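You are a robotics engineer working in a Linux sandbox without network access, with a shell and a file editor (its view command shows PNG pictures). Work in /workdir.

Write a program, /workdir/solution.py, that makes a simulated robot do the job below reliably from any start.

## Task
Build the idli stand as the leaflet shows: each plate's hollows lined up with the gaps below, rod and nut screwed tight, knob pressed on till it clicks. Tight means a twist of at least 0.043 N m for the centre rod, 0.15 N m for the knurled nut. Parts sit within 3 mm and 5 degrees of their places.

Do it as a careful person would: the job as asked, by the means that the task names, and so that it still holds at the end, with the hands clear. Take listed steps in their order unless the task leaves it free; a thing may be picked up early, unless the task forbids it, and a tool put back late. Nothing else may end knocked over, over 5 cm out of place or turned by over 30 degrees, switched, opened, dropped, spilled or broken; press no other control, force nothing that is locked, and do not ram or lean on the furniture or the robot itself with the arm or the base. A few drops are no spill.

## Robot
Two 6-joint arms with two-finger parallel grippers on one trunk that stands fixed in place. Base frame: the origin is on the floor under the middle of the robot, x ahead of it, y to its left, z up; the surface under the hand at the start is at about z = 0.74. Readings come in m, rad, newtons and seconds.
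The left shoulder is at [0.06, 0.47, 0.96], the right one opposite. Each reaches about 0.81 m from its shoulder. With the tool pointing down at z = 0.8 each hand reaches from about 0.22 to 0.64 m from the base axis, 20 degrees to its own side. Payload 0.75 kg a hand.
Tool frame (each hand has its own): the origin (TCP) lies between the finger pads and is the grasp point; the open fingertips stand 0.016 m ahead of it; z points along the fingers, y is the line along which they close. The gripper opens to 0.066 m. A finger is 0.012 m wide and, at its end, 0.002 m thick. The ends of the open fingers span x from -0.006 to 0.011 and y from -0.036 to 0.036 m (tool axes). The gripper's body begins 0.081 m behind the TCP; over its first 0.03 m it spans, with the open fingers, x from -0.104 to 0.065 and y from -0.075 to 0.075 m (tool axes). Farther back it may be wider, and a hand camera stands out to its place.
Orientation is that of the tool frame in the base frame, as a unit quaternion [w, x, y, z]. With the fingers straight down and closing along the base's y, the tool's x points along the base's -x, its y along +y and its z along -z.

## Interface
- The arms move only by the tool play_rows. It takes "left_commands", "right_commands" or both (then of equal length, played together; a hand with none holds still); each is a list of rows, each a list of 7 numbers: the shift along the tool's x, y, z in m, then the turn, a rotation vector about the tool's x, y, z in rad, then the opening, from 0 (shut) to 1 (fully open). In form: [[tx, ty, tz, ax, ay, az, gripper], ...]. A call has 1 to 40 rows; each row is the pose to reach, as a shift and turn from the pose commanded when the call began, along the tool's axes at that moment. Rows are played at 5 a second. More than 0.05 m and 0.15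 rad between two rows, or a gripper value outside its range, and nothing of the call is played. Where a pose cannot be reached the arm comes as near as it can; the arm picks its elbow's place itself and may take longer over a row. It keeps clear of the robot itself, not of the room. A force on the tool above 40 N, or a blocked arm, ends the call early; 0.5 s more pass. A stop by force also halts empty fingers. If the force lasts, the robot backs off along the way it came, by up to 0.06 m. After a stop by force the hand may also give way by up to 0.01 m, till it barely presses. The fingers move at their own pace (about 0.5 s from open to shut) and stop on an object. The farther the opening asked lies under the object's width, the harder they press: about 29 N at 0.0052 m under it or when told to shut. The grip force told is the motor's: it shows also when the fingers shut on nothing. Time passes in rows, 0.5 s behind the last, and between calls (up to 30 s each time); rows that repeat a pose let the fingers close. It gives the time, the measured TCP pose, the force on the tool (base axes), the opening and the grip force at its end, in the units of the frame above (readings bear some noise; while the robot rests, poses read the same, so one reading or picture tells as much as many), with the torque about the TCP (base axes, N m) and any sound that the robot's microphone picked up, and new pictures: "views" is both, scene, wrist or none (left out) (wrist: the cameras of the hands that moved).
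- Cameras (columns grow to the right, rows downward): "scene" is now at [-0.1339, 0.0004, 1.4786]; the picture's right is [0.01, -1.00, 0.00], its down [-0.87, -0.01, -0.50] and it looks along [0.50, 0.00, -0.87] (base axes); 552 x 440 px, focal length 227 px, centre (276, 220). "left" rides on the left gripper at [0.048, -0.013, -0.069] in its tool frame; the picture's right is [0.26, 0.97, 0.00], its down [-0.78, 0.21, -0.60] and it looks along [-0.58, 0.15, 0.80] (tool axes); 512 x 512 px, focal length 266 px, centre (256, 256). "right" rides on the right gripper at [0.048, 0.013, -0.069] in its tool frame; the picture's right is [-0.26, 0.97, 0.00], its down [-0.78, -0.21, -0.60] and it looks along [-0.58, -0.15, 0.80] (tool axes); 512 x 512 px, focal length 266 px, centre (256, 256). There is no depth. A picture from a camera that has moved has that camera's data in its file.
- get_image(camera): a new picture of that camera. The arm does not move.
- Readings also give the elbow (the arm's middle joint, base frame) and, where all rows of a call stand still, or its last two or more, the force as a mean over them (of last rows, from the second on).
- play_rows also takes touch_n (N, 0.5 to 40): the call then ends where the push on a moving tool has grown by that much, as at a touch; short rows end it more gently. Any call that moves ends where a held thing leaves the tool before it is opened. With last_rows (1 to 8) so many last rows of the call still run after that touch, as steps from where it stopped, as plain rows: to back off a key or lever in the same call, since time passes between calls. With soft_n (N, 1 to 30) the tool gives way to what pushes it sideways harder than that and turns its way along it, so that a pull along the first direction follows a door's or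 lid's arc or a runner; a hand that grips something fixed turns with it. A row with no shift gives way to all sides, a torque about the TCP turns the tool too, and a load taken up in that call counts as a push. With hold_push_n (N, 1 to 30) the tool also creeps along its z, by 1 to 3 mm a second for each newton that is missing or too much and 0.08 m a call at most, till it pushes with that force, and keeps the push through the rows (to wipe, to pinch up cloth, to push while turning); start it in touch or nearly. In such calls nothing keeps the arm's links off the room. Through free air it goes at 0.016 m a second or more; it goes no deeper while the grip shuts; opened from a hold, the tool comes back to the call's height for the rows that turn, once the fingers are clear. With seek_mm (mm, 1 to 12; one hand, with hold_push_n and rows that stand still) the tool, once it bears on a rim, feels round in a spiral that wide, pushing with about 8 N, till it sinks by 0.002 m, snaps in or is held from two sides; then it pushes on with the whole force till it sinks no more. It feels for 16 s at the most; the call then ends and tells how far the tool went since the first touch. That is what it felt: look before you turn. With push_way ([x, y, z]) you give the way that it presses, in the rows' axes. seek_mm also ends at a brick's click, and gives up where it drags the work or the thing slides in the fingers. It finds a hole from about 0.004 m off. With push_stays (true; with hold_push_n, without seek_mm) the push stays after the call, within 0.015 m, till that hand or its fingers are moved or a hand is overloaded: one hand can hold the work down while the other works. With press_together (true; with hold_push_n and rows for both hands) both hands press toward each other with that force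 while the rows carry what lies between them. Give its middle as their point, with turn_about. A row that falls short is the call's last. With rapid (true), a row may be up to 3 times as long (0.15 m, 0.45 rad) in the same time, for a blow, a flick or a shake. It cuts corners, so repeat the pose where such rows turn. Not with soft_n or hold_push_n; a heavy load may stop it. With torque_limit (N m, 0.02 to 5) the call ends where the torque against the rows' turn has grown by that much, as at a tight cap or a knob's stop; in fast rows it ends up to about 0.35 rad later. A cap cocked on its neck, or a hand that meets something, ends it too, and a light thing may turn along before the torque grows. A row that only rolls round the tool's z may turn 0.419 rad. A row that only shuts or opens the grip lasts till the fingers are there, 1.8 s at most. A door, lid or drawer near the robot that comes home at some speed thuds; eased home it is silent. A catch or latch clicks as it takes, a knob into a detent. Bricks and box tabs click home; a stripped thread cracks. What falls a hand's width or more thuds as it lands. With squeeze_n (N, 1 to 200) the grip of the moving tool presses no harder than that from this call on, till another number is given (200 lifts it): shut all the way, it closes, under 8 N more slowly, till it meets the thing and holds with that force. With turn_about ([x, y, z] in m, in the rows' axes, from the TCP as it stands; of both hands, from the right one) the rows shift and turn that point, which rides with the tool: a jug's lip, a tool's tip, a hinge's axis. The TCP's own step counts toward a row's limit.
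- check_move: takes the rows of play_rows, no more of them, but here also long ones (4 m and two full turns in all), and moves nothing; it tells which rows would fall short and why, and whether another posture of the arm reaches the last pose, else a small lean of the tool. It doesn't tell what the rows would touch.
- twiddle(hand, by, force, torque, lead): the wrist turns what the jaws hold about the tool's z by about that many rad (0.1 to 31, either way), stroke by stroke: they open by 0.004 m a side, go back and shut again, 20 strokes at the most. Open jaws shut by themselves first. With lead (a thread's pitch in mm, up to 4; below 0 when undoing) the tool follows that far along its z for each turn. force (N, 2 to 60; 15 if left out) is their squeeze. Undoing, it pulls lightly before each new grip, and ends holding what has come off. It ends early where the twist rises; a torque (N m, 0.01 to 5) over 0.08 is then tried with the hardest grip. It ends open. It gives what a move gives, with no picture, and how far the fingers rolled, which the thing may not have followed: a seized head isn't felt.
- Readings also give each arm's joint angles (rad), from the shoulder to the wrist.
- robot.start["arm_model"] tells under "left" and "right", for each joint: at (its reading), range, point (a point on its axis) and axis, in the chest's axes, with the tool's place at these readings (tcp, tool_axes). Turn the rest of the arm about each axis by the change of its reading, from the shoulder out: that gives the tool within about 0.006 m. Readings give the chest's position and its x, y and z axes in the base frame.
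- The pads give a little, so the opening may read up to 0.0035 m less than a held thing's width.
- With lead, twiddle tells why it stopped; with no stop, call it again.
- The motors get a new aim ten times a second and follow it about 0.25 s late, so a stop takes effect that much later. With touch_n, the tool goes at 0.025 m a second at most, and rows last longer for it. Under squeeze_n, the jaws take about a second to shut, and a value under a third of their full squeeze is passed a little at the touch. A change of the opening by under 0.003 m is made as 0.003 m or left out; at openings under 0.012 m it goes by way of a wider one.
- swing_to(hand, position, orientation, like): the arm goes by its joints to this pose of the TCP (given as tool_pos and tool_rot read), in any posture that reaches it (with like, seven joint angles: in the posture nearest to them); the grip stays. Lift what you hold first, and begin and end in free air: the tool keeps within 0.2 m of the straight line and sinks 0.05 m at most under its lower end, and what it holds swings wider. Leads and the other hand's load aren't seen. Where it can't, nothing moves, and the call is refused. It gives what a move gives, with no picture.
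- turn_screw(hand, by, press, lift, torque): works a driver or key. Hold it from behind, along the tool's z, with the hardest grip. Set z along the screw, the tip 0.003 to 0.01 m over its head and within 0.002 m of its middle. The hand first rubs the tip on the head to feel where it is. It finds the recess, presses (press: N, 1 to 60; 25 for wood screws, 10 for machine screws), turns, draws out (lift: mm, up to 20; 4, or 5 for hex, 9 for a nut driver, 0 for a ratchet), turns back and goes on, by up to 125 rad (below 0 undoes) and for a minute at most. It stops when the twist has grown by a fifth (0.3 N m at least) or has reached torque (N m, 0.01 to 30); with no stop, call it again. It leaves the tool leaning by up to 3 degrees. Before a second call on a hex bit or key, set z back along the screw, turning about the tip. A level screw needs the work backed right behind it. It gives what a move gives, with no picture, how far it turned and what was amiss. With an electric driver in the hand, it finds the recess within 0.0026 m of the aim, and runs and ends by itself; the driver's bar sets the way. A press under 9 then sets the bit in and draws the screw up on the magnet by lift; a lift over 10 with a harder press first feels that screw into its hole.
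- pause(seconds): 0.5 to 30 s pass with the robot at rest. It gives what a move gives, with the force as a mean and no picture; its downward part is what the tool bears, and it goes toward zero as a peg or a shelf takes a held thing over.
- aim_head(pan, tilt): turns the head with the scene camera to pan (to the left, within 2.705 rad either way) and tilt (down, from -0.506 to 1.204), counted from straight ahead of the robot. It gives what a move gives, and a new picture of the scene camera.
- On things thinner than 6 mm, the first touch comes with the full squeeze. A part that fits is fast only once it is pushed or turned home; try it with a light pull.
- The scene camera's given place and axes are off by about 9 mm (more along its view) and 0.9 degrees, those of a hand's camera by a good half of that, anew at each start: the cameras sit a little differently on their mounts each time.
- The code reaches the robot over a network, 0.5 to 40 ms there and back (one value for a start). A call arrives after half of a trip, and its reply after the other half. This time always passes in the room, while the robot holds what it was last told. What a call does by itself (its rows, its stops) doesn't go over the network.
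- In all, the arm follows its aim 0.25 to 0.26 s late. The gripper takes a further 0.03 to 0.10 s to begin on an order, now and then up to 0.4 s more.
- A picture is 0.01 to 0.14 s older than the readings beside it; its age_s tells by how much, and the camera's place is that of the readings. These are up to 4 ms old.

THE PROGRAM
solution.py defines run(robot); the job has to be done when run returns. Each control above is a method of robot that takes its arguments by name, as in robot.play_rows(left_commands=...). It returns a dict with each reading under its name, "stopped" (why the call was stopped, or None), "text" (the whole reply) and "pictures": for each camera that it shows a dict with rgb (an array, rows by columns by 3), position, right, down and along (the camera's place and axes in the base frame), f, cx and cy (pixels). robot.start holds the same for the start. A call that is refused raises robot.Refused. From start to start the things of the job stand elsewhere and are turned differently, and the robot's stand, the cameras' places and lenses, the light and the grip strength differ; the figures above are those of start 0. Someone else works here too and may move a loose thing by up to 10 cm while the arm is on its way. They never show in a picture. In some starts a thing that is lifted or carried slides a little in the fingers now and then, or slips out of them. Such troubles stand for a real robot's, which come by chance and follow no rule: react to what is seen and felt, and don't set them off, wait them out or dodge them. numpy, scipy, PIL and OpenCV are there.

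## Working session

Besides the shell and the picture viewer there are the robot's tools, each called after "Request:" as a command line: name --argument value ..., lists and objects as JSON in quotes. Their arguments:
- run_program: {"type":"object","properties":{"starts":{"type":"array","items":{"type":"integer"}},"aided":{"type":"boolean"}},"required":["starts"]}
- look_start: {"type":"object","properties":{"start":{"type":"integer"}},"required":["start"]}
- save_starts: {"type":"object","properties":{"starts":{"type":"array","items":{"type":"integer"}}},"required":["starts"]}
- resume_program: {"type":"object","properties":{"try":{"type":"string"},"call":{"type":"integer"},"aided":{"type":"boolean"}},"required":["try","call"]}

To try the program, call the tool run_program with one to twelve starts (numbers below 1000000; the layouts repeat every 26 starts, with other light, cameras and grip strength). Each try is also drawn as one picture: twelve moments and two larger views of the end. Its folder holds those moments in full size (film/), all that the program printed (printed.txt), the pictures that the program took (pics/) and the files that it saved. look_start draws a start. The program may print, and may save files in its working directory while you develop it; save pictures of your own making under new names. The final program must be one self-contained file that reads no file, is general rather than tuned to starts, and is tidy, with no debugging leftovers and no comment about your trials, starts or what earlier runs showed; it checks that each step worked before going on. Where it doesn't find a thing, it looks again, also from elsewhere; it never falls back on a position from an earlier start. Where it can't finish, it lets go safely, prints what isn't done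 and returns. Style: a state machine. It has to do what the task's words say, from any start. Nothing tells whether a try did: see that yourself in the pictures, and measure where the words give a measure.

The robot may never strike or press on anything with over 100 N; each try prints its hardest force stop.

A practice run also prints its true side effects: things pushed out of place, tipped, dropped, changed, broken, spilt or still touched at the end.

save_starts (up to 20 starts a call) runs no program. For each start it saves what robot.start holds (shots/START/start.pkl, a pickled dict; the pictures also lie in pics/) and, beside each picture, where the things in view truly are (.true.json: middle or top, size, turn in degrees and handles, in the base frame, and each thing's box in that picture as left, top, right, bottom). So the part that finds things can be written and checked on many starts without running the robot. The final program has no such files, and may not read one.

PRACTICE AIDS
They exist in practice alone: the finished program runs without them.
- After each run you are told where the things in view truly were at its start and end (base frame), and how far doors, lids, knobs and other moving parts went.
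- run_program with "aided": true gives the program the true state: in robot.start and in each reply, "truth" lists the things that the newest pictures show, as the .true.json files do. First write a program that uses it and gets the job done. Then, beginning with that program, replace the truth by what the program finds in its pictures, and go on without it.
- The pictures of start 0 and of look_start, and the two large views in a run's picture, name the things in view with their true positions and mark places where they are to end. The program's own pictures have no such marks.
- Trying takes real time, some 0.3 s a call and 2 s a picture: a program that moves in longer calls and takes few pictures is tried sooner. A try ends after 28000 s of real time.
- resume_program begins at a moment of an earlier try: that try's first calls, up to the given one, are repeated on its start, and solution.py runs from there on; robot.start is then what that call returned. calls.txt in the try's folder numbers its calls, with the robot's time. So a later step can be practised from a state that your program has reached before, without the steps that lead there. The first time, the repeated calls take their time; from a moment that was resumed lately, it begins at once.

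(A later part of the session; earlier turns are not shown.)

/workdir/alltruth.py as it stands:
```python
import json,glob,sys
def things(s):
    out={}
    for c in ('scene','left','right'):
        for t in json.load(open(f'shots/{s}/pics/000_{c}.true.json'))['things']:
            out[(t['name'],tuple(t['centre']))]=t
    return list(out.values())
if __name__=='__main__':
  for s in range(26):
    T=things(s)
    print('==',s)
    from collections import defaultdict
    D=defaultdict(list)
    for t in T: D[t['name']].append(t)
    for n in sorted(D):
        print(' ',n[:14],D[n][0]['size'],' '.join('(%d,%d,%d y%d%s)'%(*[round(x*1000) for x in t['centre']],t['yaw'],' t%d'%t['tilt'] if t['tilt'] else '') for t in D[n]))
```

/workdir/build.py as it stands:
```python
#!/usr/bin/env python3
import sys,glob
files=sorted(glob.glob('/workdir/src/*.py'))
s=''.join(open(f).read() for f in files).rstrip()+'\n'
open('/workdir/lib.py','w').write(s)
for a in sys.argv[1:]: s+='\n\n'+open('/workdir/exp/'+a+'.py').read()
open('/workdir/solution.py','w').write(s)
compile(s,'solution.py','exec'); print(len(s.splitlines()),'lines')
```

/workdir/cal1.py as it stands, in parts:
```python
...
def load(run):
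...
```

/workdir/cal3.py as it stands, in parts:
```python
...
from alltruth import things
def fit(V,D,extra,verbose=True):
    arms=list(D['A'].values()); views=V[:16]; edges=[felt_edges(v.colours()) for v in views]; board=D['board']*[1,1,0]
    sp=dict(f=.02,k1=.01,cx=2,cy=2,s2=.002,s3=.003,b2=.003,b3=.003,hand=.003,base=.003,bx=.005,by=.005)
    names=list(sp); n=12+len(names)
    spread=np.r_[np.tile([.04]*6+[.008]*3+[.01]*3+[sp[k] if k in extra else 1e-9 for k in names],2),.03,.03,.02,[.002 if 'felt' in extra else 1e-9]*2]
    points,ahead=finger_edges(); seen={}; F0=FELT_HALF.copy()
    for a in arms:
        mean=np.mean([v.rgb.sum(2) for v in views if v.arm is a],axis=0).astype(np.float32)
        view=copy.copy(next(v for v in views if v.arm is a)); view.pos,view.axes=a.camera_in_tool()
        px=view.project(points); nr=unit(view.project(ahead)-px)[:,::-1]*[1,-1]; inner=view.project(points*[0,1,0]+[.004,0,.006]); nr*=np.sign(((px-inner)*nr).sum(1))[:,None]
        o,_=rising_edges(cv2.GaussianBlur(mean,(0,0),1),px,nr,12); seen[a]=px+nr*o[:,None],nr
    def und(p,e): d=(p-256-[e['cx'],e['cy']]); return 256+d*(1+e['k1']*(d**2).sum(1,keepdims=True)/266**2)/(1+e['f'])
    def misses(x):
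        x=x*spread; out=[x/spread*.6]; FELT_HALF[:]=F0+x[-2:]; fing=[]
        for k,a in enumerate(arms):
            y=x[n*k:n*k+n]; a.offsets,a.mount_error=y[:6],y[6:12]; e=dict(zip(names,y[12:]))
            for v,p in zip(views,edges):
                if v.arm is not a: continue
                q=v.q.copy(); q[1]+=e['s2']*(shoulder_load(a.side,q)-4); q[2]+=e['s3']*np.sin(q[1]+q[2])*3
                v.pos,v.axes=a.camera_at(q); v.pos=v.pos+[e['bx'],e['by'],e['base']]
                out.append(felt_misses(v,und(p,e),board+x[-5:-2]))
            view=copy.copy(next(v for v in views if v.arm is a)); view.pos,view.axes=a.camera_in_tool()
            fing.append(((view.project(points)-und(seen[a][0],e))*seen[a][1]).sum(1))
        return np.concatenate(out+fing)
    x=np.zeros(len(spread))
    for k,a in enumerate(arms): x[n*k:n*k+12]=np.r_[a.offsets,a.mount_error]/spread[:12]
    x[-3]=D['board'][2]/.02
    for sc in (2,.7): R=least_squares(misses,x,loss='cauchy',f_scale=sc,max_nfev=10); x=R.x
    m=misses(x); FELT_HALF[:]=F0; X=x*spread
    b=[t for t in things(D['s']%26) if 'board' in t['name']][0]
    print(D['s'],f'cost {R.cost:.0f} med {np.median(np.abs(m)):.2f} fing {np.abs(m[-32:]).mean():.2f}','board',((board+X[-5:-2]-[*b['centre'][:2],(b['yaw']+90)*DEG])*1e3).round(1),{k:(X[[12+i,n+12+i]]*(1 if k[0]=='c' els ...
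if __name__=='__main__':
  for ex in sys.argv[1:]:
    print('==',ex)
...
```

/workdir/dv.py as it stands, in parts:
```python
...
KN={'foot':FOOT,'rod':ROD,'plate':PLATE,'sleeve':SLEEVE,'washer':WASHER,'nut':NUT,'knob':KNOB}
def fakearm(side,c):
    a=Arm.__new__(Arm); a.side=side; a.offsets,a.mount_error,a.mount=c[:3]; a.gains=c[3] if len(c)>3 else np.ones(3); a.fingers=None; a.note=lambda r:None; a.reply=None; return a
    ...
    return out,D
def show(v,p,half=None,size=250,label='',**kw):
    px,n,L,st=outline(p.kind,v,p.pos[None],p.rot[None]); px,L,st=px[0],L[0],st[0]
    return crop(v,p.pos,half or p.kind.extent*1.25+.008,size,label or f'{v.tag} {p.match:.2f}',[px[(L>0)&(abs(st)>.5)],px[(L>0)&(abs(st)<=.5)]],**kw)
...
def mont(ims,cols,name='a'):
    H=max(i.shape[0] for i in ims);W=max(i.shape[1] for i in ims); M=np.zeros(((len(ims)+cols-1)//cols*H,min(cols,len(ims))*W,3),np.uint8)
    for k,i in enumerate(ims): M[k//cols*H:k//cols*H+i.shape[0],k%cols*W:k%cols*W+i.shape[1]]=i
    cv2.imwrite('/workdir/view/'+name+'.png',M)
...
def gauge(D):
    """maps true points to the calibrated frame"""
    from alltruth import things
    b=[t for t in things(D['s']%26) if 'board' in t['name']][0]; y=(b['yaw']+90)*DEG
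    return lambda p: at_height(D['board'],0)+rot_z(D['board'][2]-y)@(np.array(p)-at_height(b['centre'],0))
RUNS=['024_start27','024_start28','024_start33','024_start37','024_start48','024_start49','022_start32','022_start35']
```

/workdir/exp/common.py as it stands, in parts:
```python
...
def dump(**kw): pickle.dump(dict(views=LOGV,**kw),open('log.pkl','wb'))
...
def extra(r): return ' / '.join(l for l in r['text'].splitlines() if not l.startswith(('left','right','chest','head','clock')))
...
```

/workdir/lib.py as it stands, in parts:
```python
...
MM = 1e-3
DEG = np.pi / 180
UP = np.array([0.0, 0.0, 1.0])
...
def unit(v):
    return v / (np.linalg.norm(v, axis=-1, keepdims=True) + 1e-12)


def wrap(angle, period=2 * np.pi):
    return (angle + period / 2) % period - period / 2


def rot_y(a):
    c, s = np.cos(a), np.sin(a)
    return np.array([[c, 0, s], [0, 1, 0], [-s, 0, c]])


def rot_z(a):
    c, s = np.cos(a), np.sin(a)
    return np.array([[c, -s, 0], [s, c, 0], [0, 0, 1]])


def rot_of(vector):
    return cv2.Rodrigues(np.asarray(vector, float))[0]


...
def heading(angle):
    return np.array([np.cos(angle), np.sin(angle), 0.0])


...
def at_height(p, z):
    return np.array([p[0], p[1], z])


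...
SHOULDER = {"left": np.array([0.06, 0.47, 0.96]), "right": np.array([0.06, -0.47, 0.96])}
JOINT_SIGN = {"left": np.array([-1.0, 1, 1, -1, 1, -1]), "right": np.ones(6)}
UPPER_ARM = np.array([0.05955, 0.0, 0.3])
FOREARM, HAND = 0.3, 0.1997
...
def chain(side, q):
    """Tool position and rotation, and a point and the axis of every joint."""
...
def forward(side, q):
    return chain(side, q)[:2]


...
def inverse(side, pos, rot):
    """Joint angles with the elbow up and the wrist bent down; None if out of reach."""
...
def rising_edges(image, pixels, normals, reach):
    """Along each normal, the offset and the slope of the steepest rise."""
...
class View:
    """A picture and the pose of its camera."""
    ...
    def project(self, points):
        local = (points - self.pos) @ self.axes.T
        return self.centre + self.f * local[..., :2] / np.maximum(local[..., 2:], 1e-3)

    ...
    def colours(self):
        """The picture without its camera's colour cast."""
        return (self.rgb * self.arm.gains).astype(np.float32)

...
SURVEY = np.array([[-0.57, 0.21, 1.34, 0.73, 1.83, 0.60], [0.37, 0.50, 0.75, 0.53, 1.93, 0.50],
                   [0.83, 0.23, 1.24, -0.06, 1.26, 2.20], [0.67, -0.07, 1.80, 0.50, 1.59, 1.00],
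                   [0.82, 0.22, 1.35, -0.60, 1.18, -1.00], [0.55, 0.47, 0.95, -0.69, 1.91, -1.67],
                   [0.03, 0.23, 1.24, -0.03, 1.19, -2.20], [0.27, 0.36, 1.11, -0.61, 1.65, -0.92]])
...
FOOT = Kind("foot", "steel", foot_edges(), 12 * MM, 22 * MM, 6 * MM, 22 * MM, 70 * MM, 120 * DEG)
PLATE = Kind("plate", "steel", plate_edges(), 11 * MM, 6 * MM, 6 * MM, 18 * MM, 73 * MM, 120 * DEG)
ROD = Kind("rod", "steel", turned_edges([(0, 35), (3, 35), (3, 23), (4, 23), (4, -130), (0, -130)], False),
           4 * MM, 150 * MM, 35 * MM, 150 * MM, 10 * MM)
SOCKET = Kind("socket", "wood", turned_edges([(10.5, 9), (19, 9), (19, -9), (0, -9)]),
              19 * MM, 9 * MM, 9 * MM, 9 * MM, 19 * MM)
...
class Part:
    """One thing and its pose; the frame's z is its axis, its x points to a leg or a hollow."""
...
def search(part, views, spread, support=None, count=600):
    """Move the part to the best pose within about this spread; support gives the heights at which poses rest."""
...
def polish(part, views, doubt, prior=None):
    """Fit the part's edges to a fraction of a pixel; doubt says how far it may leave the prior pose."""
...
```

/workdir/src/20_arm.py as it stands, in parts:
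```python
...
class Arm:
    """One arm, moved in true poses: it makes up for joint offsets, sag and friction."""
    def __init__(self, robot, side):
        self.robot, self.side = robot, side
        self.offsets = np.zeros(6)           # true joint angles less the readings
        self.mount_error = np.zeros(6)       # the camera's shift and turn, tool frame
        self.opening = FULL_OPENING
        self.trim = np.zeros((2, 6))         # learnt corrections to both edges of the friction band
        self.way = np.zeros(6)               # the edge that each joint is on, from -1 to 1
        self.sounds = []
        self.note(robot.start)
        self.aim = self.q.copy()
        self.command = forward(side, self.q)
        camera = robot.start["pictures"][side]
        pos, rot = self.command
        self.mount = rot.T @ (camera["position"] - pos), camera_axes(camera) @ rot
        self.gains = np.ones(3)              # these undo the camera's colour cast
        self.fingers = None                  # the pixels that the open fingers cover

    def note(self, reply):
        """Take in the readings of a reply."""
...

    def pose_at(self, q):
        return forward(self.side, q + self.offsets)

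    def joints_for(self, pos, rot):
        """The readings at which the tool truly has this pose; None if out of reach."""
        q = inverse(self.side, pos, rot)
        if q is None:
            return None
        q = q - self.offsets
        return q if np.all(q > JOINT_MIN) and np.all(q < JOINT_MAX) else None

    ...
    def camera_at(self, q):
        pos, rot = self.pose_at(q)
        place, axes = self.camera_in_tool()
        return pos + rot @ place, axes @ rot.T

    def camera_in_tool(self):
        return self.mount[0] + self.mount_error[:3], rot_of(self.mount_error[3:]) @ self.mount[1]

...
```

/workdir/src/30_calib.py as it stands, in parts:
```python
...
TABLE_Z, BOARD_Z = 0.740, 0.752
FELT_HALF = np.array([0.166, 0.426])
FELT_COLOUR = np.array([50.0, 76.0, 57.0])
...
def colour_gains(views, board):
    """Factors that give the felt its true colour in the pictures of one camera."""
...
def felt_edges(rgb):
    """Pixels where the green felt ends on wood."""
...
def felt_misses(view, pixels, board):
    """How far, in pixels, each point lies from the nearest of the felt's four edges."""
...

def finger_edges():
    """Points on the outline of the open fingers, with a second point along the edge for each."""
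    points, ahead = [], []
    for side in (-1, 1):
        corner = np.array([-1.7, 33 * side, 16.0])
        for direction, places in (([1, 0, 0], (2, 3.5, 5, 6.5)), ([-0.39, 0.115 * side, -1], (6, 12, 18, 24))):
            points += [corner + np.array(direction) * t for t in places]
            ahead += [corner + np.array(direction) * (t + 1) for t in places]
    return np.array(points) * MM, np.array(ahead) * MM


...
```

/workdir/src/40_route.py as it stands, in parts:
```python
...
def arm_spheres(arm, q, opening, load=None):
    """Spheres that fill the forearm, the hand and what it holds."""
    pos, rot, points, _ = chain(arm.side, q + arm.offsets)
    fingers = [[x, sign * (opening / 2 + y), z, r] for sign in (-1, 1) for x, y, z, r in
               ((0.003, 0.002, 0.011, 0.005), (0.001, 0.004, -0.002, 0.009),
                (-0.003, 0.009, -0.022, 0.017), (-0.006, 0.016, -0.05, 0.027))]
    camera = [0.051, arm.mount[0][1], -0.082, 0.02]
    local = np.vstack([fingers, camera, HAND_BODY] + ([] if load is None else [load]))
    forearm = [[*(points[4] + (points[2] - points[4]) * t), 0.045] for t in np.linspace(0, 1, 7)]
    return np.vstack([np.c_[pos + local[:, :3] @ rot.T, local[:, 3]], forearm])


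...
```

```bash
cd /workdir; python3 - <<'E'
s=open('cal3.py').read()
s=s.replace("bx=.005,by=.005)","bx=.005,by=.005,rx=.01,ry=.01,RX=.01,RY=.01,BZ=.005,s5=.003,s4=.003,L=.003)")
s=s.replace("v.pos,v.axes=a.camera_at(q);","""P,Rt,pts,ax=chain(a.side,q); g=np.cross(Rt[:,2],-UP); q[4]+=e['s5']*(g@ax[4]); q[3]+=e['s4']*(g@ax[3])
                v.pos,v.axes=a.camera_at(q); E=dict(zip(names,x[12:n])); Rb=rot_of([e['rx'],e['ry'],0]); v.pos=SHOULDER[a.side]+Rb@(v.pos-SHOULDER[a.side]); v.axes=v.axes@Rb.T
                Rb=rot_of([E['RX'],E['RY'],0]); c0=np.array([.45,0,.75]); v.pos=c0+Rb@(v.pos-c0)+UP*E['BZ']; v.axes=v.axes@Rb.T;""")
open('cal3.py','w').write(s)
E
(python3 cal3.py felt,RX,RY,BZ felt,s4,s5 > /tmp/a.txt &  python3 cal3.py felt,rx,ry,base felt,s2,s3,s5 > /tmp/b.txt; wait); cat /tmp/a.txt /tmp/b.txt
```

```text
== felt,RX,RY,BZ
27 cost 92 med 0.14 fing 0.19 board [-0.5  1.1 15.3] {'RX': [-4.6, -0.0], 'RY': [7.8, -0.0], 'BZ': [-2.5, 0.0]} [-0.51 -0.35]
28 cost 141 med 0.14 fing 0.27 board [-1.8  5.8 15.7] {'RX': [-1.6, -0.0], 'RY': [1.3, -0.0], 'BZ': [3.5, -0.0]} [-0.44 -2.12]
33 cost 121 med 0.15 fing 0.16 board [ -2.3  -5.1 -14.4] {'RX': [2.3, -0.0], 'RY': [9.2, -0.0], 'BZ': [-2.1, 0.0]} [-0.4  -0.36]
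37 cost 134 med 0.15 fing 0.26 board [-2.9  3.8  8.3] {'RX': [-2.0, 0.0], 'RY': [3.5, 0.0], 'BZ': [-0.6, -0.0]} [-0.56 -2.51]
48 cost 132 med 0.17 fing 0.52 board [7.1 6.1 9.3] {'RX': [6.8, 0.0], 'RY': [0.3, 0.0], 'BZ': [-0.3, 0.0]} [-0.26 -0.26]
49 cost 172 med 0.16 fing 0.24 board [ 0.2  7.7 23.1] {'RX': [-3.5, -0.0], 'RY': [11.4, -0.0], 'BZ': [-4.1, 0.0]} [-0.37 -0.29]
32 cost 153 med 0.16 fing 0.22 board [-1.2 -2.9 -1.4] {'RX': [-4.9, -0.0], 'RY': [-10.2, 0.0], 'BZ': [4.3, -0.0]} [-0.41  0.92]
35 cost 149 med 0.15 fing 0.25 board [-6.4 -1.9 -0.6] {'RX': [0.5, 0.0], 'RY': [1.0, -0.0], 'BZ': [0.5, 0.0]} [-0.37  0.69]
== felt,s4,s5
27 cost 130 med 0.18 fing 0.19 board [ 0.3  0.3 13.8] {'s5': [-1.0, -0.2], 's4': [0.4, -0.1]} [-0.24 -0.41]
28 cost 156 med 0.17 fing 0.73 board [-2.6  5.3 14.7] {'s5': [-1.2, 0.4], 's4': [-0.9, 0.4]} [-0.52 -2.07]
33 cost 140 med 0.17 fing 0.33 board [ -2.7  -5.5 -15.7] {'s5': [0.0, -0.9], 's4': [0.5, 2.4]} [-0.09 -0.58]
37 cost 141 med 0.16 fing 0.19 board [-2.5  3.6  8.1] {'s5': [0.7, -0.0], 's4': [0.6, -0.8]} [-0.45 -2.47]
48 cost 158 med 0.20 fing 1.43 board [ 6.5  7.6 12.6] {'s5': [-3.4, -0.8], 's4': [-2.0, 1.2]} [-0.55 -0.18]
49 cost 200 med 0.19 fing 0.59 board [ 1.1  7.  22.4] {'s5': [2.1, -0.8], 's4': [4.9, -0.2]} [ 0.14 -0.72]
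32 cost 199 med 0.17 fing 1.05 board [-2.7 -4.  -4.9] {'s5': [-0.5, -7.1], 's4': [-1.9, -3.9]} [-0.54  0.31]
35 cost 150 med 0.15 fing 0.14 board [-6.4 -1.8 -0.5] {'s5': [-0.3, -1.0], 's4': [-0.7, -0.1]} [-0.37  0.64]
== felt,rx,ry,base
27 cost 87 med 0.12 fing 0.14 board [-1.8  1.2 17.6] {'base': [-0.5, 0.6], 'rx': [-4.7, -1.8], 'ry': [11.0, 0.6]} [-0.55 -0.5 ]
28 cost 140 med 0.14 fing 0.22 board [-2.1  4.9 14.9] {'base': [3.6, 4.1], 'rx': [-2.6, -2.5], 'ry': [0.3, 2.4]} [-0.45 -2.13]
33 cost 117 med 0.15 fing 0.13 board [ -3.9  -5.6 -16.1] {'base': [2.4, -0.2], 'rx': [-1.6, 2.0], 'ry': [4.0, 9.5]} [-0.46 -0.64]
37 cost 131 med 0.13 fing 0.23 board [-3.3  3.7  8.7] {'base': [-0.7, 1.0], 'rx': [-3.4, 1.3], 'ry': [2.2, 0.7]} [-0.61 -2.86]
48 cost 109 med 0.15 fing 0.19 board [6.7 4.1 4.6] {'base': [1.3, 0.0], 'rx': [-0.0, 3.5], 'ry': [-10.5, 11.9]} [-0.56 -0.8 ]
49 cost 167 med 0.15 fing 0.16 board [-2.2  8.2 25.2] {'base': [0.0, 0.7], 'rx': [-3.1, -0.5], 'ry': [16.2, 6.0]} [-0.39 -0.47]
32 cost 149 med 0.15 fing 0.16 board [ 0.9 -4.6 -2.2] {'base': [-0.5, 1.9], 'rx': [-6.4, -6.8], 'ry': [-10.2, -8.9]} [-0.39  0.89]
35 cost 147 med 0.15 fing 0.18 board [-6.5 -1.5 -0.3] {'base': [0.2, 1.7], 'rx': [0.9, 2.1], 'ry': [0.7, 0.2]} [-0.4   0.61]
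== felt,s2,s3,s5
27 cost 124 med 0.18 fing 0.19 board [ 0.8  0.4 13.6] {'s2': [-1.1, -0.3], 's3': [0.2, 3.8], 's5': [-0.5, 0.1]} [-0.06 -0.29]
28 cost 140 med 0.15 fing 0.22 board [-3.2  5.3 14.8] {'s2': [0.8, 0.8], 's3': [-5.4, -13.4], 's5': [-0.9, -0.7]} [-0.71 -2.16]
33 cost 125 med 0.16 fing 0.29 board [ -1.1  -4.8 -13. ] {'s2': [0.4, -1.7], 's3': [1.7, -1.3], 's5': [-0.8, -0.5]} [-0.06 -0.3 ]
37 cost 141 med 0.16 fing 0.19 board [-2.4  3.5  7.7] {'s2': [-0.2, -0.1], 's3': [-2.1, 0.3], 's5': [0.5, 0.7]} [-0.42 -2.4 ]
48 cost 149 med 0.19 fing 0.30 board [ 5.3  7.8 13.6] {'s2': [1.6, -0.8], 's3': [1.0, 1.3], 's5': [-1.5, -1.7]} [-0.96 -0.76]
49 cost 190 med 0.18 fing 0.21 board [ 1.9  6.9 21.9] {'s2': [-1.9, -0.9], 's3': [-6.7, -3.7], 's5': [-1.6, 0.9]} [ 0.39 -0.29]
32 cost 187 med 0.19 fing 0.25 board [-3.9 -3.3 -3.7] {'s2': [1.4, 1.9], 's3': [22.2, 13.7], 's5': [-1.2, -3.3]} [-0.89 -0.24]
35 cost 148 med 0.15 fing 0.15 board [-6.5 -1.8 -0.5] {'s2': [-0.2, 0.1], 's3': [4.1, -0.2], 's5': [0.3, -1.0]} [-0.39  0.59]
```

```bash
cd /workdir; python3 - <<'E'
s=open('cal3.py').read()
s=s.replace("L=.003)","L=.003,a1=.01,a2=.01,a3=.01,a4=.01,a5=.01,a6=.01,l1=.002,l2=.002,g1=.01,g2=.01,g3=.01,g4=.01,g5=.01,g6=.01)")
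s=s.replace("v.pos,v.axes=a.camera_at(q); E=","q=q+(q-SURVEY.mean(0))*[e['g%d'%i] for i in range(1,7)]; v.pos,v.axes=cam(a,q,e); E=")
s=s.replace("def fit(","""def cam(arm,q,e):
    a=(q+arm.offsets)*JOINT_SIGN[arm.side]; X=lambda t:rot_of([t,0,0])
    base=rot_z(a[0])@X(e['a1']); upper=base@rot_y(a[1]); fore=upper@rot_of([e['a2'],0,e['a3']])@rot_y(a[2])@X(e['a4']); rolled=fore@rot_z(a[3])@X(e['a5']); rot=rolled@rot_y(a[4])@X(e['a6'])@rot_z(a[5])
    pos=SHOULDER[arm.side]+upper@(UPPER_ARM+UP*e['l1'])+fore[:,2]*(FOREARM+e['l2'])+rot[:,2]*HAND
    place,axes=arm.camera_in_tool(); return pos+rot@place,axes@rot.T
def fit(""")
s=s.replace("if k in extra},X","if k in extra[int(sys.argv[1]):]},X").replace("sys.argv[1:]:","sys.argv[2:]:")
s=s.replace("names=list(sp);","names=[k for k in sp if k in extra]; Z={k:0 for k in sp};").replace("e=dict(zip(names,y[12:]))","e=Z|dict(zip(names,y[12:]))").replace("E=dict(zip(names,x[12:n]))","E=Z|dict(zip(names,x[12:n]))")
open('cal3.py','w').write(s)
E
B=felt,rx,ry,base,bx,by; (python3 cal3.py 4 $B > /tmp/a.txt; python3 cal3.py 6 $B,a1,a2,a3,a4,a5,a6 $B,f,k1 >> /tmp/a.txt) &  python3 cal3.py 6 $B,g1,g2,g3,g4,g5,g6 $B,l1,l2,s2,s3,s5 > /tmp/b.txt; wait; cat /tmp/a.txt /tmp/b.txt | sed 's/board \[[^]]*\]//; s/[,:'"'"']//g' | cut -c1-175
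```

```text
== feltrxrybasebxby
27 cost 86 med 0.12 fing 0.13  {bx [1.4 -1.3] by [0.4 -0.4]} [-0.51 -0.2 ]
28 cost 132 med 0.13 fing 0.28  {bx [0.9 -1.0] by [3.4 -3.3]} [-0.11  0.46]
33 cost 117 med 0.15 fing 0.13  {bx [-1.2 1.3] by [0.1 -0.2]} [-0.45 -0.54]
37 cost 120 med 0.13 fing 0.18  {bx [0.6 -0.6] by [3.2 -3.4]} [-0.36 -0.19]
48 cost 109 med 0.15 fing 0.19  {bx [0.1 -0.0] by [-0.1 0.2]} [-0.58 -0.88]
49 cost 166 med 0.15 fing 0.17  {bx [1.4 -1.3] by [0.7 -0.7]} [-0.33  0.13]
32 cost 143 med 0.15 fing 0.18  {bx [1.3 -1.4] by [-2.9 3.0]} [-0.62 -1.43]
35 cost 143 med 0.14 fing 0.14  {bx [-0.3 0.3] by [-2.1 2.1]} [-0.63 -1.03]
== feltrxrybasebxbya1a2a3a4a5a6
27 cost 81 med 0.11 fing 0.12  {a1 [-0.7 -0.4] a2 [1.3 -1.0] a3 [2.5 2.5] a4 [0.6 -1.7] a5 [1.1 -1.6] a6 [-2.0 0.4]} [-0.61 -0.62]
28 cost 129 med 0.13 fing 0.23  {a1 [-2.4 0.5] a2 [1.5 0.7] a3 [1.3 -4.1] a4 [1.4 0.8] a5 [0.5 0.8] a6 [-0.7 1.1]} [-0.08  0.36]
33 cost 110 med 0.13 fing 0.14  {a1 [1.3 -6.0] a2 [0.7 -0.4] a3 [-5.0 9.3] a4 [1.4 -8.1] a5 [1.1 1.2] a6 [-1.3 1.2]} [-0.32 -0.23]
37 cost 118 med 0.13 fing 0.20  {a1 [1.0 -1.1] a2 [0.2 1.3] a3 [-0.3 1.1] a4 [2.5 0.5] a5 [-0.6 -0.3] a6 [-1.1 -0.1]} [-0.23  0.01]
48 cost 105 med 0.14 fing 0.14  {a1 [-2.7 6.8] a2 [-0.0 1.1] a3 [-0.9 -5.6] a4 [0.0 2.8] a5 [1.2 0.5] a6 [-0.8 1.5]} [-0.29 -0.1 ]
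49 cost 151 med 0.14 fing 0.13  {a1 [1.8 -3.3] a2 [4.0 1.0] a3 [-4.3 5.3] a4 [10.9 -2.5] a5 [-0.9 1.5] a6 [-1.3 0.3]} [-0.07  0.55]
32 cost 134 med 0.13 fing 0.16  {a1 [-2.2 0.8] a2 [0.1 0.2] a3 [-6.3 3.3] a4 [-1.7 1.7] a5 [1.9 -0.7] a6 [-0.5 -0.3]} [-0.61 -0.74]
35 cost 139 med 0.13 fing 0.13  {a1 [-5.1 1.0] a2 [-0.4 -0.4] a3 [1.8 -0.2] a4 [-4.0 -0.6] a5 [0.1 0.3] a6 [1.1 1.1]} [-0.53 -0.39]
== feltrxrybasebxbyfk1
27 cost 85 med 0.12 fing 0.10  {f [-2.9 -2.3] k1 [-0.9 -0.8]} [-0.53 -0.12]
28 cost 131 med 0.14 fing 0.23  {f [-1.6 0.5] k1 [-0.3 -0.8]} [-0.09  0.54]
33 cost 115 med 0.14 fing 0.11  {f [-1.5 -2.5] k1 [-0.1 -1.8]} [-0.41 -0.35]
37 cost 119 med 0.13 fing 0.15  {f [-2.3 0.3] k1 [-0.5 -1.1]} [-0.33 -0.03]
48 cost 106 med 0.14 fing 0.11  {f [-2.2 -3.5] k1 [0.6 -1.9]} [-0.58 -0.86]
49 cost 166 med 0.15 fing 0.16  {f [-1.2 -0.5] k1 [1.2 -0.9]} [-0.32  0.12]
32 cost 141 med 0.14 fing 0.15  {f [-1.5 0.1] k1 [1.9 0.5]} [-0.68 -1.58]
35 cost 142 med 0.14 fing 0.13  {f [1.7 -0.1] k1 [0.4 -0.2]} [-0.63 -1.08]
== feltrxrybasebxbyg1g2g3g4g5g6
27 cost 83 med 0.11 fing 0.14  {g1 [-0.8 -1.6] g2 [7.2 -0.0] g3 [2.1 0.6] g4 [0.2 -0.6] g5 [0.6 -0.8] g6 [-0.2 -0.1]} [-0.62 -0.45]
28 cost 129 med 0.13 fing 0.15  {g1 [0.1 0.4] g2 [0.7 0.7] g3 [-0.9 -1.1] g4 [-0.3 0.9] g5 [0.5 2.1] g6 [0.2 -0.0]} [-0.51 -0.68]
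33 cost 109 med 0.14 fing 0.12  {g1 [-0.7 -1.1] g2 [0.5 -2.2] g3 [-1.0 0.7] g4 [-0.6 -0.2] g5 [-0.0 1.0] g6 [-0.3 -0.4]} [-0.46 -0.27]
37 cost 116 med 0.13 fing 0.16  {g1 [1.3 0.3] g2 [5.2 2.9] g3 [0.8 1.1] g4 [-0.3 0.0] g5 [0.3 -0.9] g6 [0.4 0.5]} [-0.46 -0.82]
48 cost 106 med 0.14 fing 0.15  {g1 [-0.9 -0.4] g2 [0.5 -1.6] g3 [0.1 0.7] g4 [-1.0 0.6] g5 [-0.6 1.6] g6 [-0.2 -0.4]} [-0.51 -0.66]
49 cost 155 med 0.15 fing 0.13  {g1 [3.2 0.8] g2 [1.8 1.3] g3 [-2.1 -1.4] g4 [-2.8 -1.4] g5 [0.7 -1.5] g6 [0.7 0.7]} [-0.84 -1.62]
32 cost 138 med 0.13 fing 0.17  {g1 [-2.9 -2.4] g2 [-6.2 -1.9] g3 [-0.6 0.4] g4 [-0.1 0.9] g5 [-0.8 0.5] g6 [-0.5 -0.5]} [-0.4  -0.55]
35 cost 140 med 0.14 fing 0.13  {g1 [-0.5 1.0] g2 [-5.7 1.9] g3 [-1.4 0.5] g4 [0.5 -0.1] g5 [-0.2 0.4] g6 [-0.1 0.5]} [-0.52 -0.71]
== feltrxrybasebxbyl1l2s2s3s5
27 cost 83 med 0.12 fing 0.12  {s2 [0.2 1.0] s3 [0.1 2.1] s5 [-0.7 -0.3] l1 [0.5 1.3] l2 [-0.9 1.1]} [-0.57 -0.34]
28 cost 129 med 0.13 fing 0.15  {s2 [0.5 -0.4] s3 [-0.1 -5.9] s5 [-0.6 -0.5] l1 [-0.5 -1.3] l2 [0.0 -1.2]} [-0.55 -0.72]
33 cost 108 med 0.14 fing 0.13  {s2 [0.9 0.6] s3 [8.2 -0.5] s5 [-1.3 -1.4] l1 [-1.0 1.3] l2 [0.5 1.1]} [-0.46 -0.38]
37 cost 118 med 0.13 fing 0.16  {s2 [-0.3 0.0] s3 [0.8 1.0] s5 [0.2 0.8] l1 [-0.3 0.4] l2 [-1.8 -0.4]} [-0.6  -0.81]
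48 cost 105 med 0.13 fing 0.12  {s2 [1.2 0.4] s3 [6.2 2.3] s5 [-1.4 -1.6] l1 [0.2 -0.2] l2 [1.6 1.3]} [-0.57 -0.64]
49 cost 161 med 0.15 fing 0.18  {s2 [2.3 -0.8] s3 [-10.3 -0.7] s5 [-3.0 1.1] l1 [1.7 0.1] l2 [3.5 -1.6]} [-0.28  0.2 ]
32 cost 135 med 0.13 fing 0.13  {s2 [0.8 1.0] s3 [20.0 8.5] s5 [-0.3 -0.7] l1 [-1.6 -0.8] l2 [0.0 0.1]} [-1.13 -2.17]
35 cost 140 med 0.14 fing 0.11  {s2 [-1.0 0.0] s3 [8.6 -0.5] s5 [0.9 -0.2] l1 [-2.4 -0.4] l2 [-1.3 -1.0]} [-0.91 -1.51]
```

```bash
cd /workdir; python3 - <<'E'
p='src/20_arm.py'; s=open(p).read()
s=s.replace("""        self.mount_error = np.zeros(6)       # the camera's shift and turn, tool frame
""","""        self.base_error = np.zeros(6)        # the shoulder's shift and turn, base frame
        self.mount_error = np.zeros(6)       # the camera's shift and turn, tool frame
""")
s=s.replace("""    def pose_at(self, q):
        return forward(self.side, q + self.offsets)
""","""    def links_at(self, q):
        \"\"\"At these readings: the true places of the elbow, the wrist and the tool, and the tool's rotation.\"\"\"
        pos, rot, points, _ = chain(self.side, q + self.offsets)
        tilt, shoulder = rot_of(self.base_error[3:]), SHOULDER[self.side]
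        return (np.array([points[2], points[4], pos]) - shoulder) @ tilt.T + shoulder + self.base_error[:3], tilt @ rot

    def pose_at(self, q):
        places, rot = self.links_at(q)
        return places[2], rot
""")
s=s.replace("""        q = inverse(self.side, pos, rot)
""","""        tilt, shoulder = rot_of(self.base_error[3:]), SHOULDER[self.side]
        q = inverse(self.side, (pos - shoulder - self.base_error[:3]) @ tilt + shoulder, tilt.T @ rot)
""")
open(p,'w').write(s)
p='src/40_route.py'; s=open(p).read()
s=s.replace("    pos, rot, points, _ = chain(arm.side, q + arm.offsets)\n","    (elbow, wrist, pos), rot = arm.links_at(q)\n")
s=s.replace("points[4] + (points[2] - points[4]) * t","wrist + (elbow - wrist) * t")
open(p,'w').write(s)
p='src/30_calib.py'; s=open(p).read()
s=s.replace("[0.166, 0.426]","[0.1655, 0.4255]")
s=s[:s.index('def finger_edges')]+'''FINGER_TIP = np.array([[-1.7, 33, 16], [9.3, 35, 16]]) * MM    # two corners of an open finger
FINGER_BACK = np.array([[-0.39, 0.115, -1], [0.1, 0.42, -1]])  # the ways its edges run from them


def hand_view(view):
    """The same camera, placed in the tool frame."""
    local = copy.copy(view)
    local.pos, local.axes = view.arm.camera_in_tool()
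    return local


def finger_mask(view):
    """The pixels that the open fingers cover."""
    mask = np.zeros(view.rgb.shape[:2], np.uint8)
    for side in (-1, 1):
        corners = np.vstack([FINGER_TIP, FINGER_TIP + FINGER_BACK * 0.07]) * [1, side, 1]
        cv2.fillConvexPoly(mask, cv2.convexHull(hand_view(view).project(corners).astype(np.int32)), 1)
    return ndimage.binary_dilation(mask, iterations=5)


def finger_outline(views):
    """Points on the open fingers' edges, where these pictures show them, and the edges' normals."""
    steps = [(np.array([1, 0, 0]), t) for t in (2, 3.5, 5, 6.5)] + [(FINGER_BACK[0], t) for t in (6, 12, 18, 24)]
    points, ahead = (np.array([(FINGER_TIP[0] + way * (t + more) * MM) * [1, side, 1]
                               for side in (-1, 1) for way, t in steps]) for more in (0, 1))
    view = hand_view(views[0])
    pixels = view.project(points)
    normals = unit(view.project(ahead) - pixels)[:, ::-1] * [1, -1]
    inner = view.project(points * [0, 1, 0] + [0.004, 0, 0.006])
    normals *= np.sign(((pixels - inner) * normals).sum(1))[:, None]
    mean = np.mean([v.rgb.sum(2) for v in views], axis=0).astype(np.float32)
    offsets, _ = rising_edges(cv2.GaussianBlur(mean, (0, 0), 1), pixels, normals, 14)
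    return points, pixels + normals * offsets[:, None], normals


def calibrate(views, board):
    """Fit joint offsets, shoulders, camera mounts and the board's place to the felt's edges and the fingers.

    Returns the board's place and the usual miss in pixels.
    """
    own = {view.arm: [v for v in views if v.arm is view.arm] for view in views}
    for arm in own:
        arm.gains = colour_gains(own[arm], board)
    edges = [felt_edges(view.colours()) for view in views]
    per_arm = [0.04] * 6 + [0.003] * 3 + [0.008, 0.008, 1e-6] + [0.008] * 3 + [0.01] * 3
    spread = np.array(per_arm * len(own) + [0.03, 0.03, 0.02])
    fingers = {}

    def misses(x):
        for arm, errors in zip(own, (x * spread)[:-3].reshape(-1, 3, 6)):
            arm.offsets, arm.base_error, arm.mount_error = errors
        result = [x]
        for view, pixels in zip(views, edges):
            view.pos, view.axes = view.arm.camera_at(view.q)
            result.append(felt_misses(view, pixels, board + (x * spread)[-3:]))
        for arm, (points, pixels, normals) in fingers.items():
            result.append(((hand_view(own[arm][0]).project(points) - pixels) * normals).sum(1))
        return np.concatenate(result)

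    x = np.zeros(len(spread))
    for scale in (10, 3, None, 3, 0.7):
        if scale is None:
            fingers.update({arm: finger_outline(own[arm]) for arm in own})
        else:
            x = least_squares(misses, x, loss="cauchy", f_scale=scale, max_nfev=10).x
            miss = misses(x)
    for arm in own:
        arm.fingers = finger_mask(own[arm][0])
        arm.note(arm.reply)
    for view in views:
        view.hidden = view.arm.fingers
    return board + (x * spread)[-3:], float(np.median(np.abs(miss)))


'''
open(p,'w').write(s)
s=open('dv.py').read()
a=s.index('def fakearm'); b=s.index('def show(')
s=s[:a]+'''import os
def fakearm(side,c):
    a=Arm.__new__(Arm); a.side=side; a.base_error=np.zeros(6); a.note=lambda r:None; a.reply=None; a.opening=a.gap=.066
    if isinstance(c,dict): a.__dict__.update(c)
    else: a.offsets,a.mount_error,a.mount=c[:3]
    return a
def calof(a): return {k:getattr(a,k) for k in ('offsets','base_error','mount_error','mount','gains')}
def loadv(run,recal=False):
    R=glob.glob('/workdir/runs/'+run+'*/log.pkl')[0][:-7]
    D=pickle.load(open(R+'log.pkl','rb')); out=[]; D['s']=int(R.split('start')[-1][:-1]); D['R']=R
    if os.path.exists(R+'recal.pkl') and not recal: D['cal'],D['board']=pickle.load(open(R+'recal.pkl','rb'))
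    D['A']={h:fakearm(h,c) for h,c in D['cal'].items()}
    F=[f for f in sorted(glob.glob(R+'pics/*.png'),key=lambda f:int(f.split('/')[-1].split('_')[0])) if 'scene' not in f and '/000_' not in f]
    for e in D['views']:
        if e['rgb'] is None: e['rgb']=cv2.imread(F[e['n']])[...,::-1].copy(); assert e['side'] in F[e['n']]
        v=View(dict(rgb=e['rgb'],f=e['f'],cx=256,cy=256),e['pos'],e['axes']); v.tag=e['tag']; v.side=e['side']; v.q=e['q']; v.gap=e['gap']; v.e=e; v.arm=D['A'][v.side]; out.append(v)
    if recal:
        for a in D['A'].values(): a.offsets,a.base_error,a.mount_error=np.zeros((3,6))
        for v in out: v.pos,v.axes=v.arm.camera_at(v.q)
        D['board'],res=calibrate(out[:16],D['board']*[1,1,0]+[.02,-.02,0]); print(run,'miss',round(res,3),D['board']*1e3,*[a.base_error[:5]*1e3 for a in D['A'].values()])
        pickle.dump(({h:calof(a) for h,a in D['A'].items()},D['board']),open(R+'recal.pkl','wb'))
    for v in out:
        if not hasattr(v.arm,'fingers'): v.arm.fingers=finger_mask(v)
        v.pos,v.axes=v.arm.camera_at(v.q); v.hidden=v.arm.fingers; v.tool=v.arm.pose_at(v.q)
    return out,D
'''+s[b:]
open('dv.py','w').write(s)
E
./build.py; cat > t.py <<'E'
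from dv import *
ims=[]
for r in RUNS:
    t=time.time(); V,D=loadv(r,True)
    if len(ims)<4:
      for h,a in D['A'].items():
        m=np.clip(np.mean([v.colours() for v in V[:16] if v.arm is a],axis=0)*1.7,0,255).astype(np.uint8)
        m[a.fingers&~ndimage.binary_erosion(a.fingers)]=[0,0,255]
        ims.append(cv2.resize(m[130:],None,fx=.75,fy=.75,interpolation=cv2.INTER_AREA))
print(time.time()-t); mont(ims,4)
E
rm view/a.png; python3 t.py
```

```text
909 lines
024_start27 miss 0.124 [444.35  49.89  16.75] [ 0.45 -0.   -0.39 -4.74 10.85] [-0.33 -0.11  0.58 -1.74  0.29]
024_start28 miss 0.144 [492.75   3.34  14.31] [ 0.36  1.01  3.22 -4.71  0.5 ] [-0.25 -3.52  3.77 -0.72  1.71]
024_start33 miss 0.153 [ 441.35 -105.37  -15.43] [-0.25  0.25  2.15 -2.23  3.26] [ 0.36 -0.36 -0.24  2.21  9.47]
024_start37 miss 0.135 [442.13  51.46   8.72] [ 0.26  0.71 -0.8  -5.51  1.73] [-0.15 -5.05  0.53  3.52 -1.21]
024_start48 miss 0.156 [551.8   53.99   4.51] [  0.14   0.27   1.4   -0.03 -10.37] [-0.04 -0.38 -0.06  3.64 11.64]
024_start49 miss 0.159 [487.66 -30.1   24.47] [ 0.39 -0.04  0.19 -3.18 16.82] [-0.28 -0.06  0.58 -0.13  5.98]
022_start32 miss 0.146 [447.67 -45.4   14.65] [ 0.44 -2.56 -0.35 -4.83 -9.3 ] [-0.33  1.26  2.19 -7.87 -8.02]
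022_start35 miss 0.141 [492.56  12.46   0.15] [ 0.01 -1.73  0.49  2.04  1.34] [ 0.09  1.26  1.57  0.82 -0.2 ]
6.606584072113037
```

View /workdir/view/a.png

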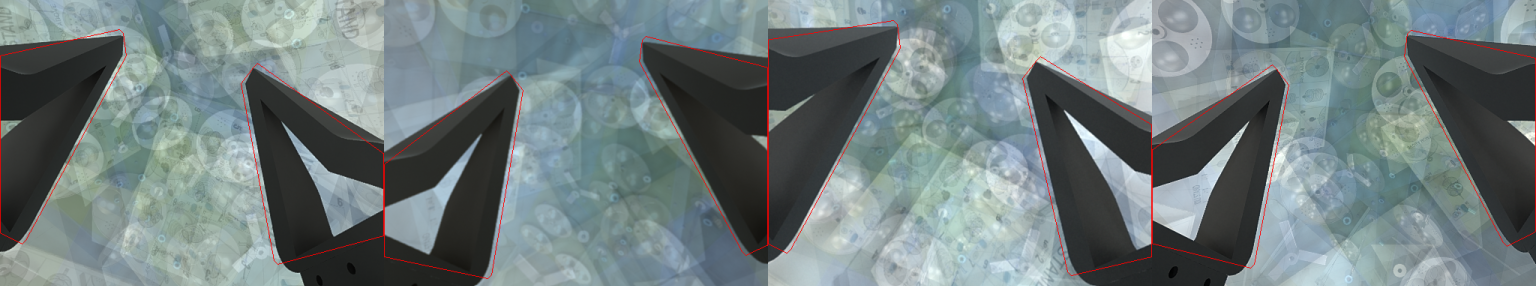

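```bash
cd /workdir; sed -i 's/\[0.1, 0.42, -1\]/[0.2, 0.46, -1]/; s/FINGER_BACK \* 0.07/FINGER_BACK * 0.092/' src/30_calib.py; ./build.py; cat >> dv.py <<'E'
def truepart(D,t,g=None):
    g=g or gauge(D); k=[k for n,k in KN.items() if n in t['name']][0]; p=at_height(g(t['centre']),t['foot_top_z'][1]-k.above); y=t['yaw']*DEG+D['board'][2]
    if k is FOOT: p=p+.0135*heading(y+np.pi/2)
    if k is ROD: k=SOCKET; p[2]=.761
    if t['tilt']: p[2]=t['centre'][2]+.006*(k is PLATE)
    return Part(k,p,rot_z(y+np.pi/2*(k is PLATE)-np.pi/2*(k is FOOT)))
E
cat > t.py <<'E'
from dv import *
ims=[]; seen=set()
V,D=loadv('024_start37'); g=gauge(D)
for v in V[16:]:
    t=v.e['t']
    if t['tilt'] or v.tag in seen: continue
    seen.add(v.tag); p=truepart(D,t,g); t0=time.time()
    q=search(p,[v],[.005,.005,0,0,0,p.kind.period/2]); r=polish(q,[v],[.003,.003,0,0,0,.1*(p.kind.period>0)])
    print(v.tag,(q.pos-p.pos)*1e3,(r.pos-p.pos)*1e3,round(wrap(r.yaw-p.yaw,120*DEG)/DEG,1),round(q.match,2),round(r.match,2),round(time.time()-t0,2))
    ims.append(show(v,r,size=300))
mont(ims,5)
E
rm view/a.png; python3 t.py
```

```text
909 lines
plate [ 0.01 -0.13  0.  ] [-0.25 -0.18  0.  ] 0.1 0.56 0.53 0.25
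plate2 [ 0.49 -0.11  0.  ] [0.36 0.03 0.  ] 0.0 0.55 0.54 0.18
rod [ 1.17 -0.17  0.  ] [ 1.66 -0.31 -0.  ] -0.0 0.56 0.51 0.15
rod2 [ 1.03 -0.07  0.  ] [ 1.86  0.15 -0.  ] -0.0 0.44 0.38 0.15
sleeve [ 0.72 -0.5   0.  ] [ 0.77 -0.44 -0.  ] -0.0 0.46 0.46 0.13
sleeve2 [ 0.73 -0.26  0.  ] [ 0.51 -0.02 -0.  ] -0.0 0.61 0.57 0.13
foot [ 0.97 -0.21  0.  ] [1.01 0.01 0.  ] 0.6 0.31 0.27 0.13
foot2 [ 1.82 -1.1   0.  ] [ 1.28 -0.75  0.  ] -0.7 0.3 0.27 0.13
knob [0.46 0.15 0.  ] [ 0.51  0.19 -0.  ] -0.0 0.51 0.51 0.25
knob2 [ 0.49 -0.22  0.  ] [ 0.6  -0.04  0.  ] 0.0 0.33 0.31 0.26
washer [ 0.71 -0.17  0.  ] [ 0.78 -0.1   0.  ] -0.0 0.62 0.62 0.12
washer2 [0.82 0.16 0.  ] [0.87 0.17 0.  ] -0.0 0.76 0.76 0.12
```

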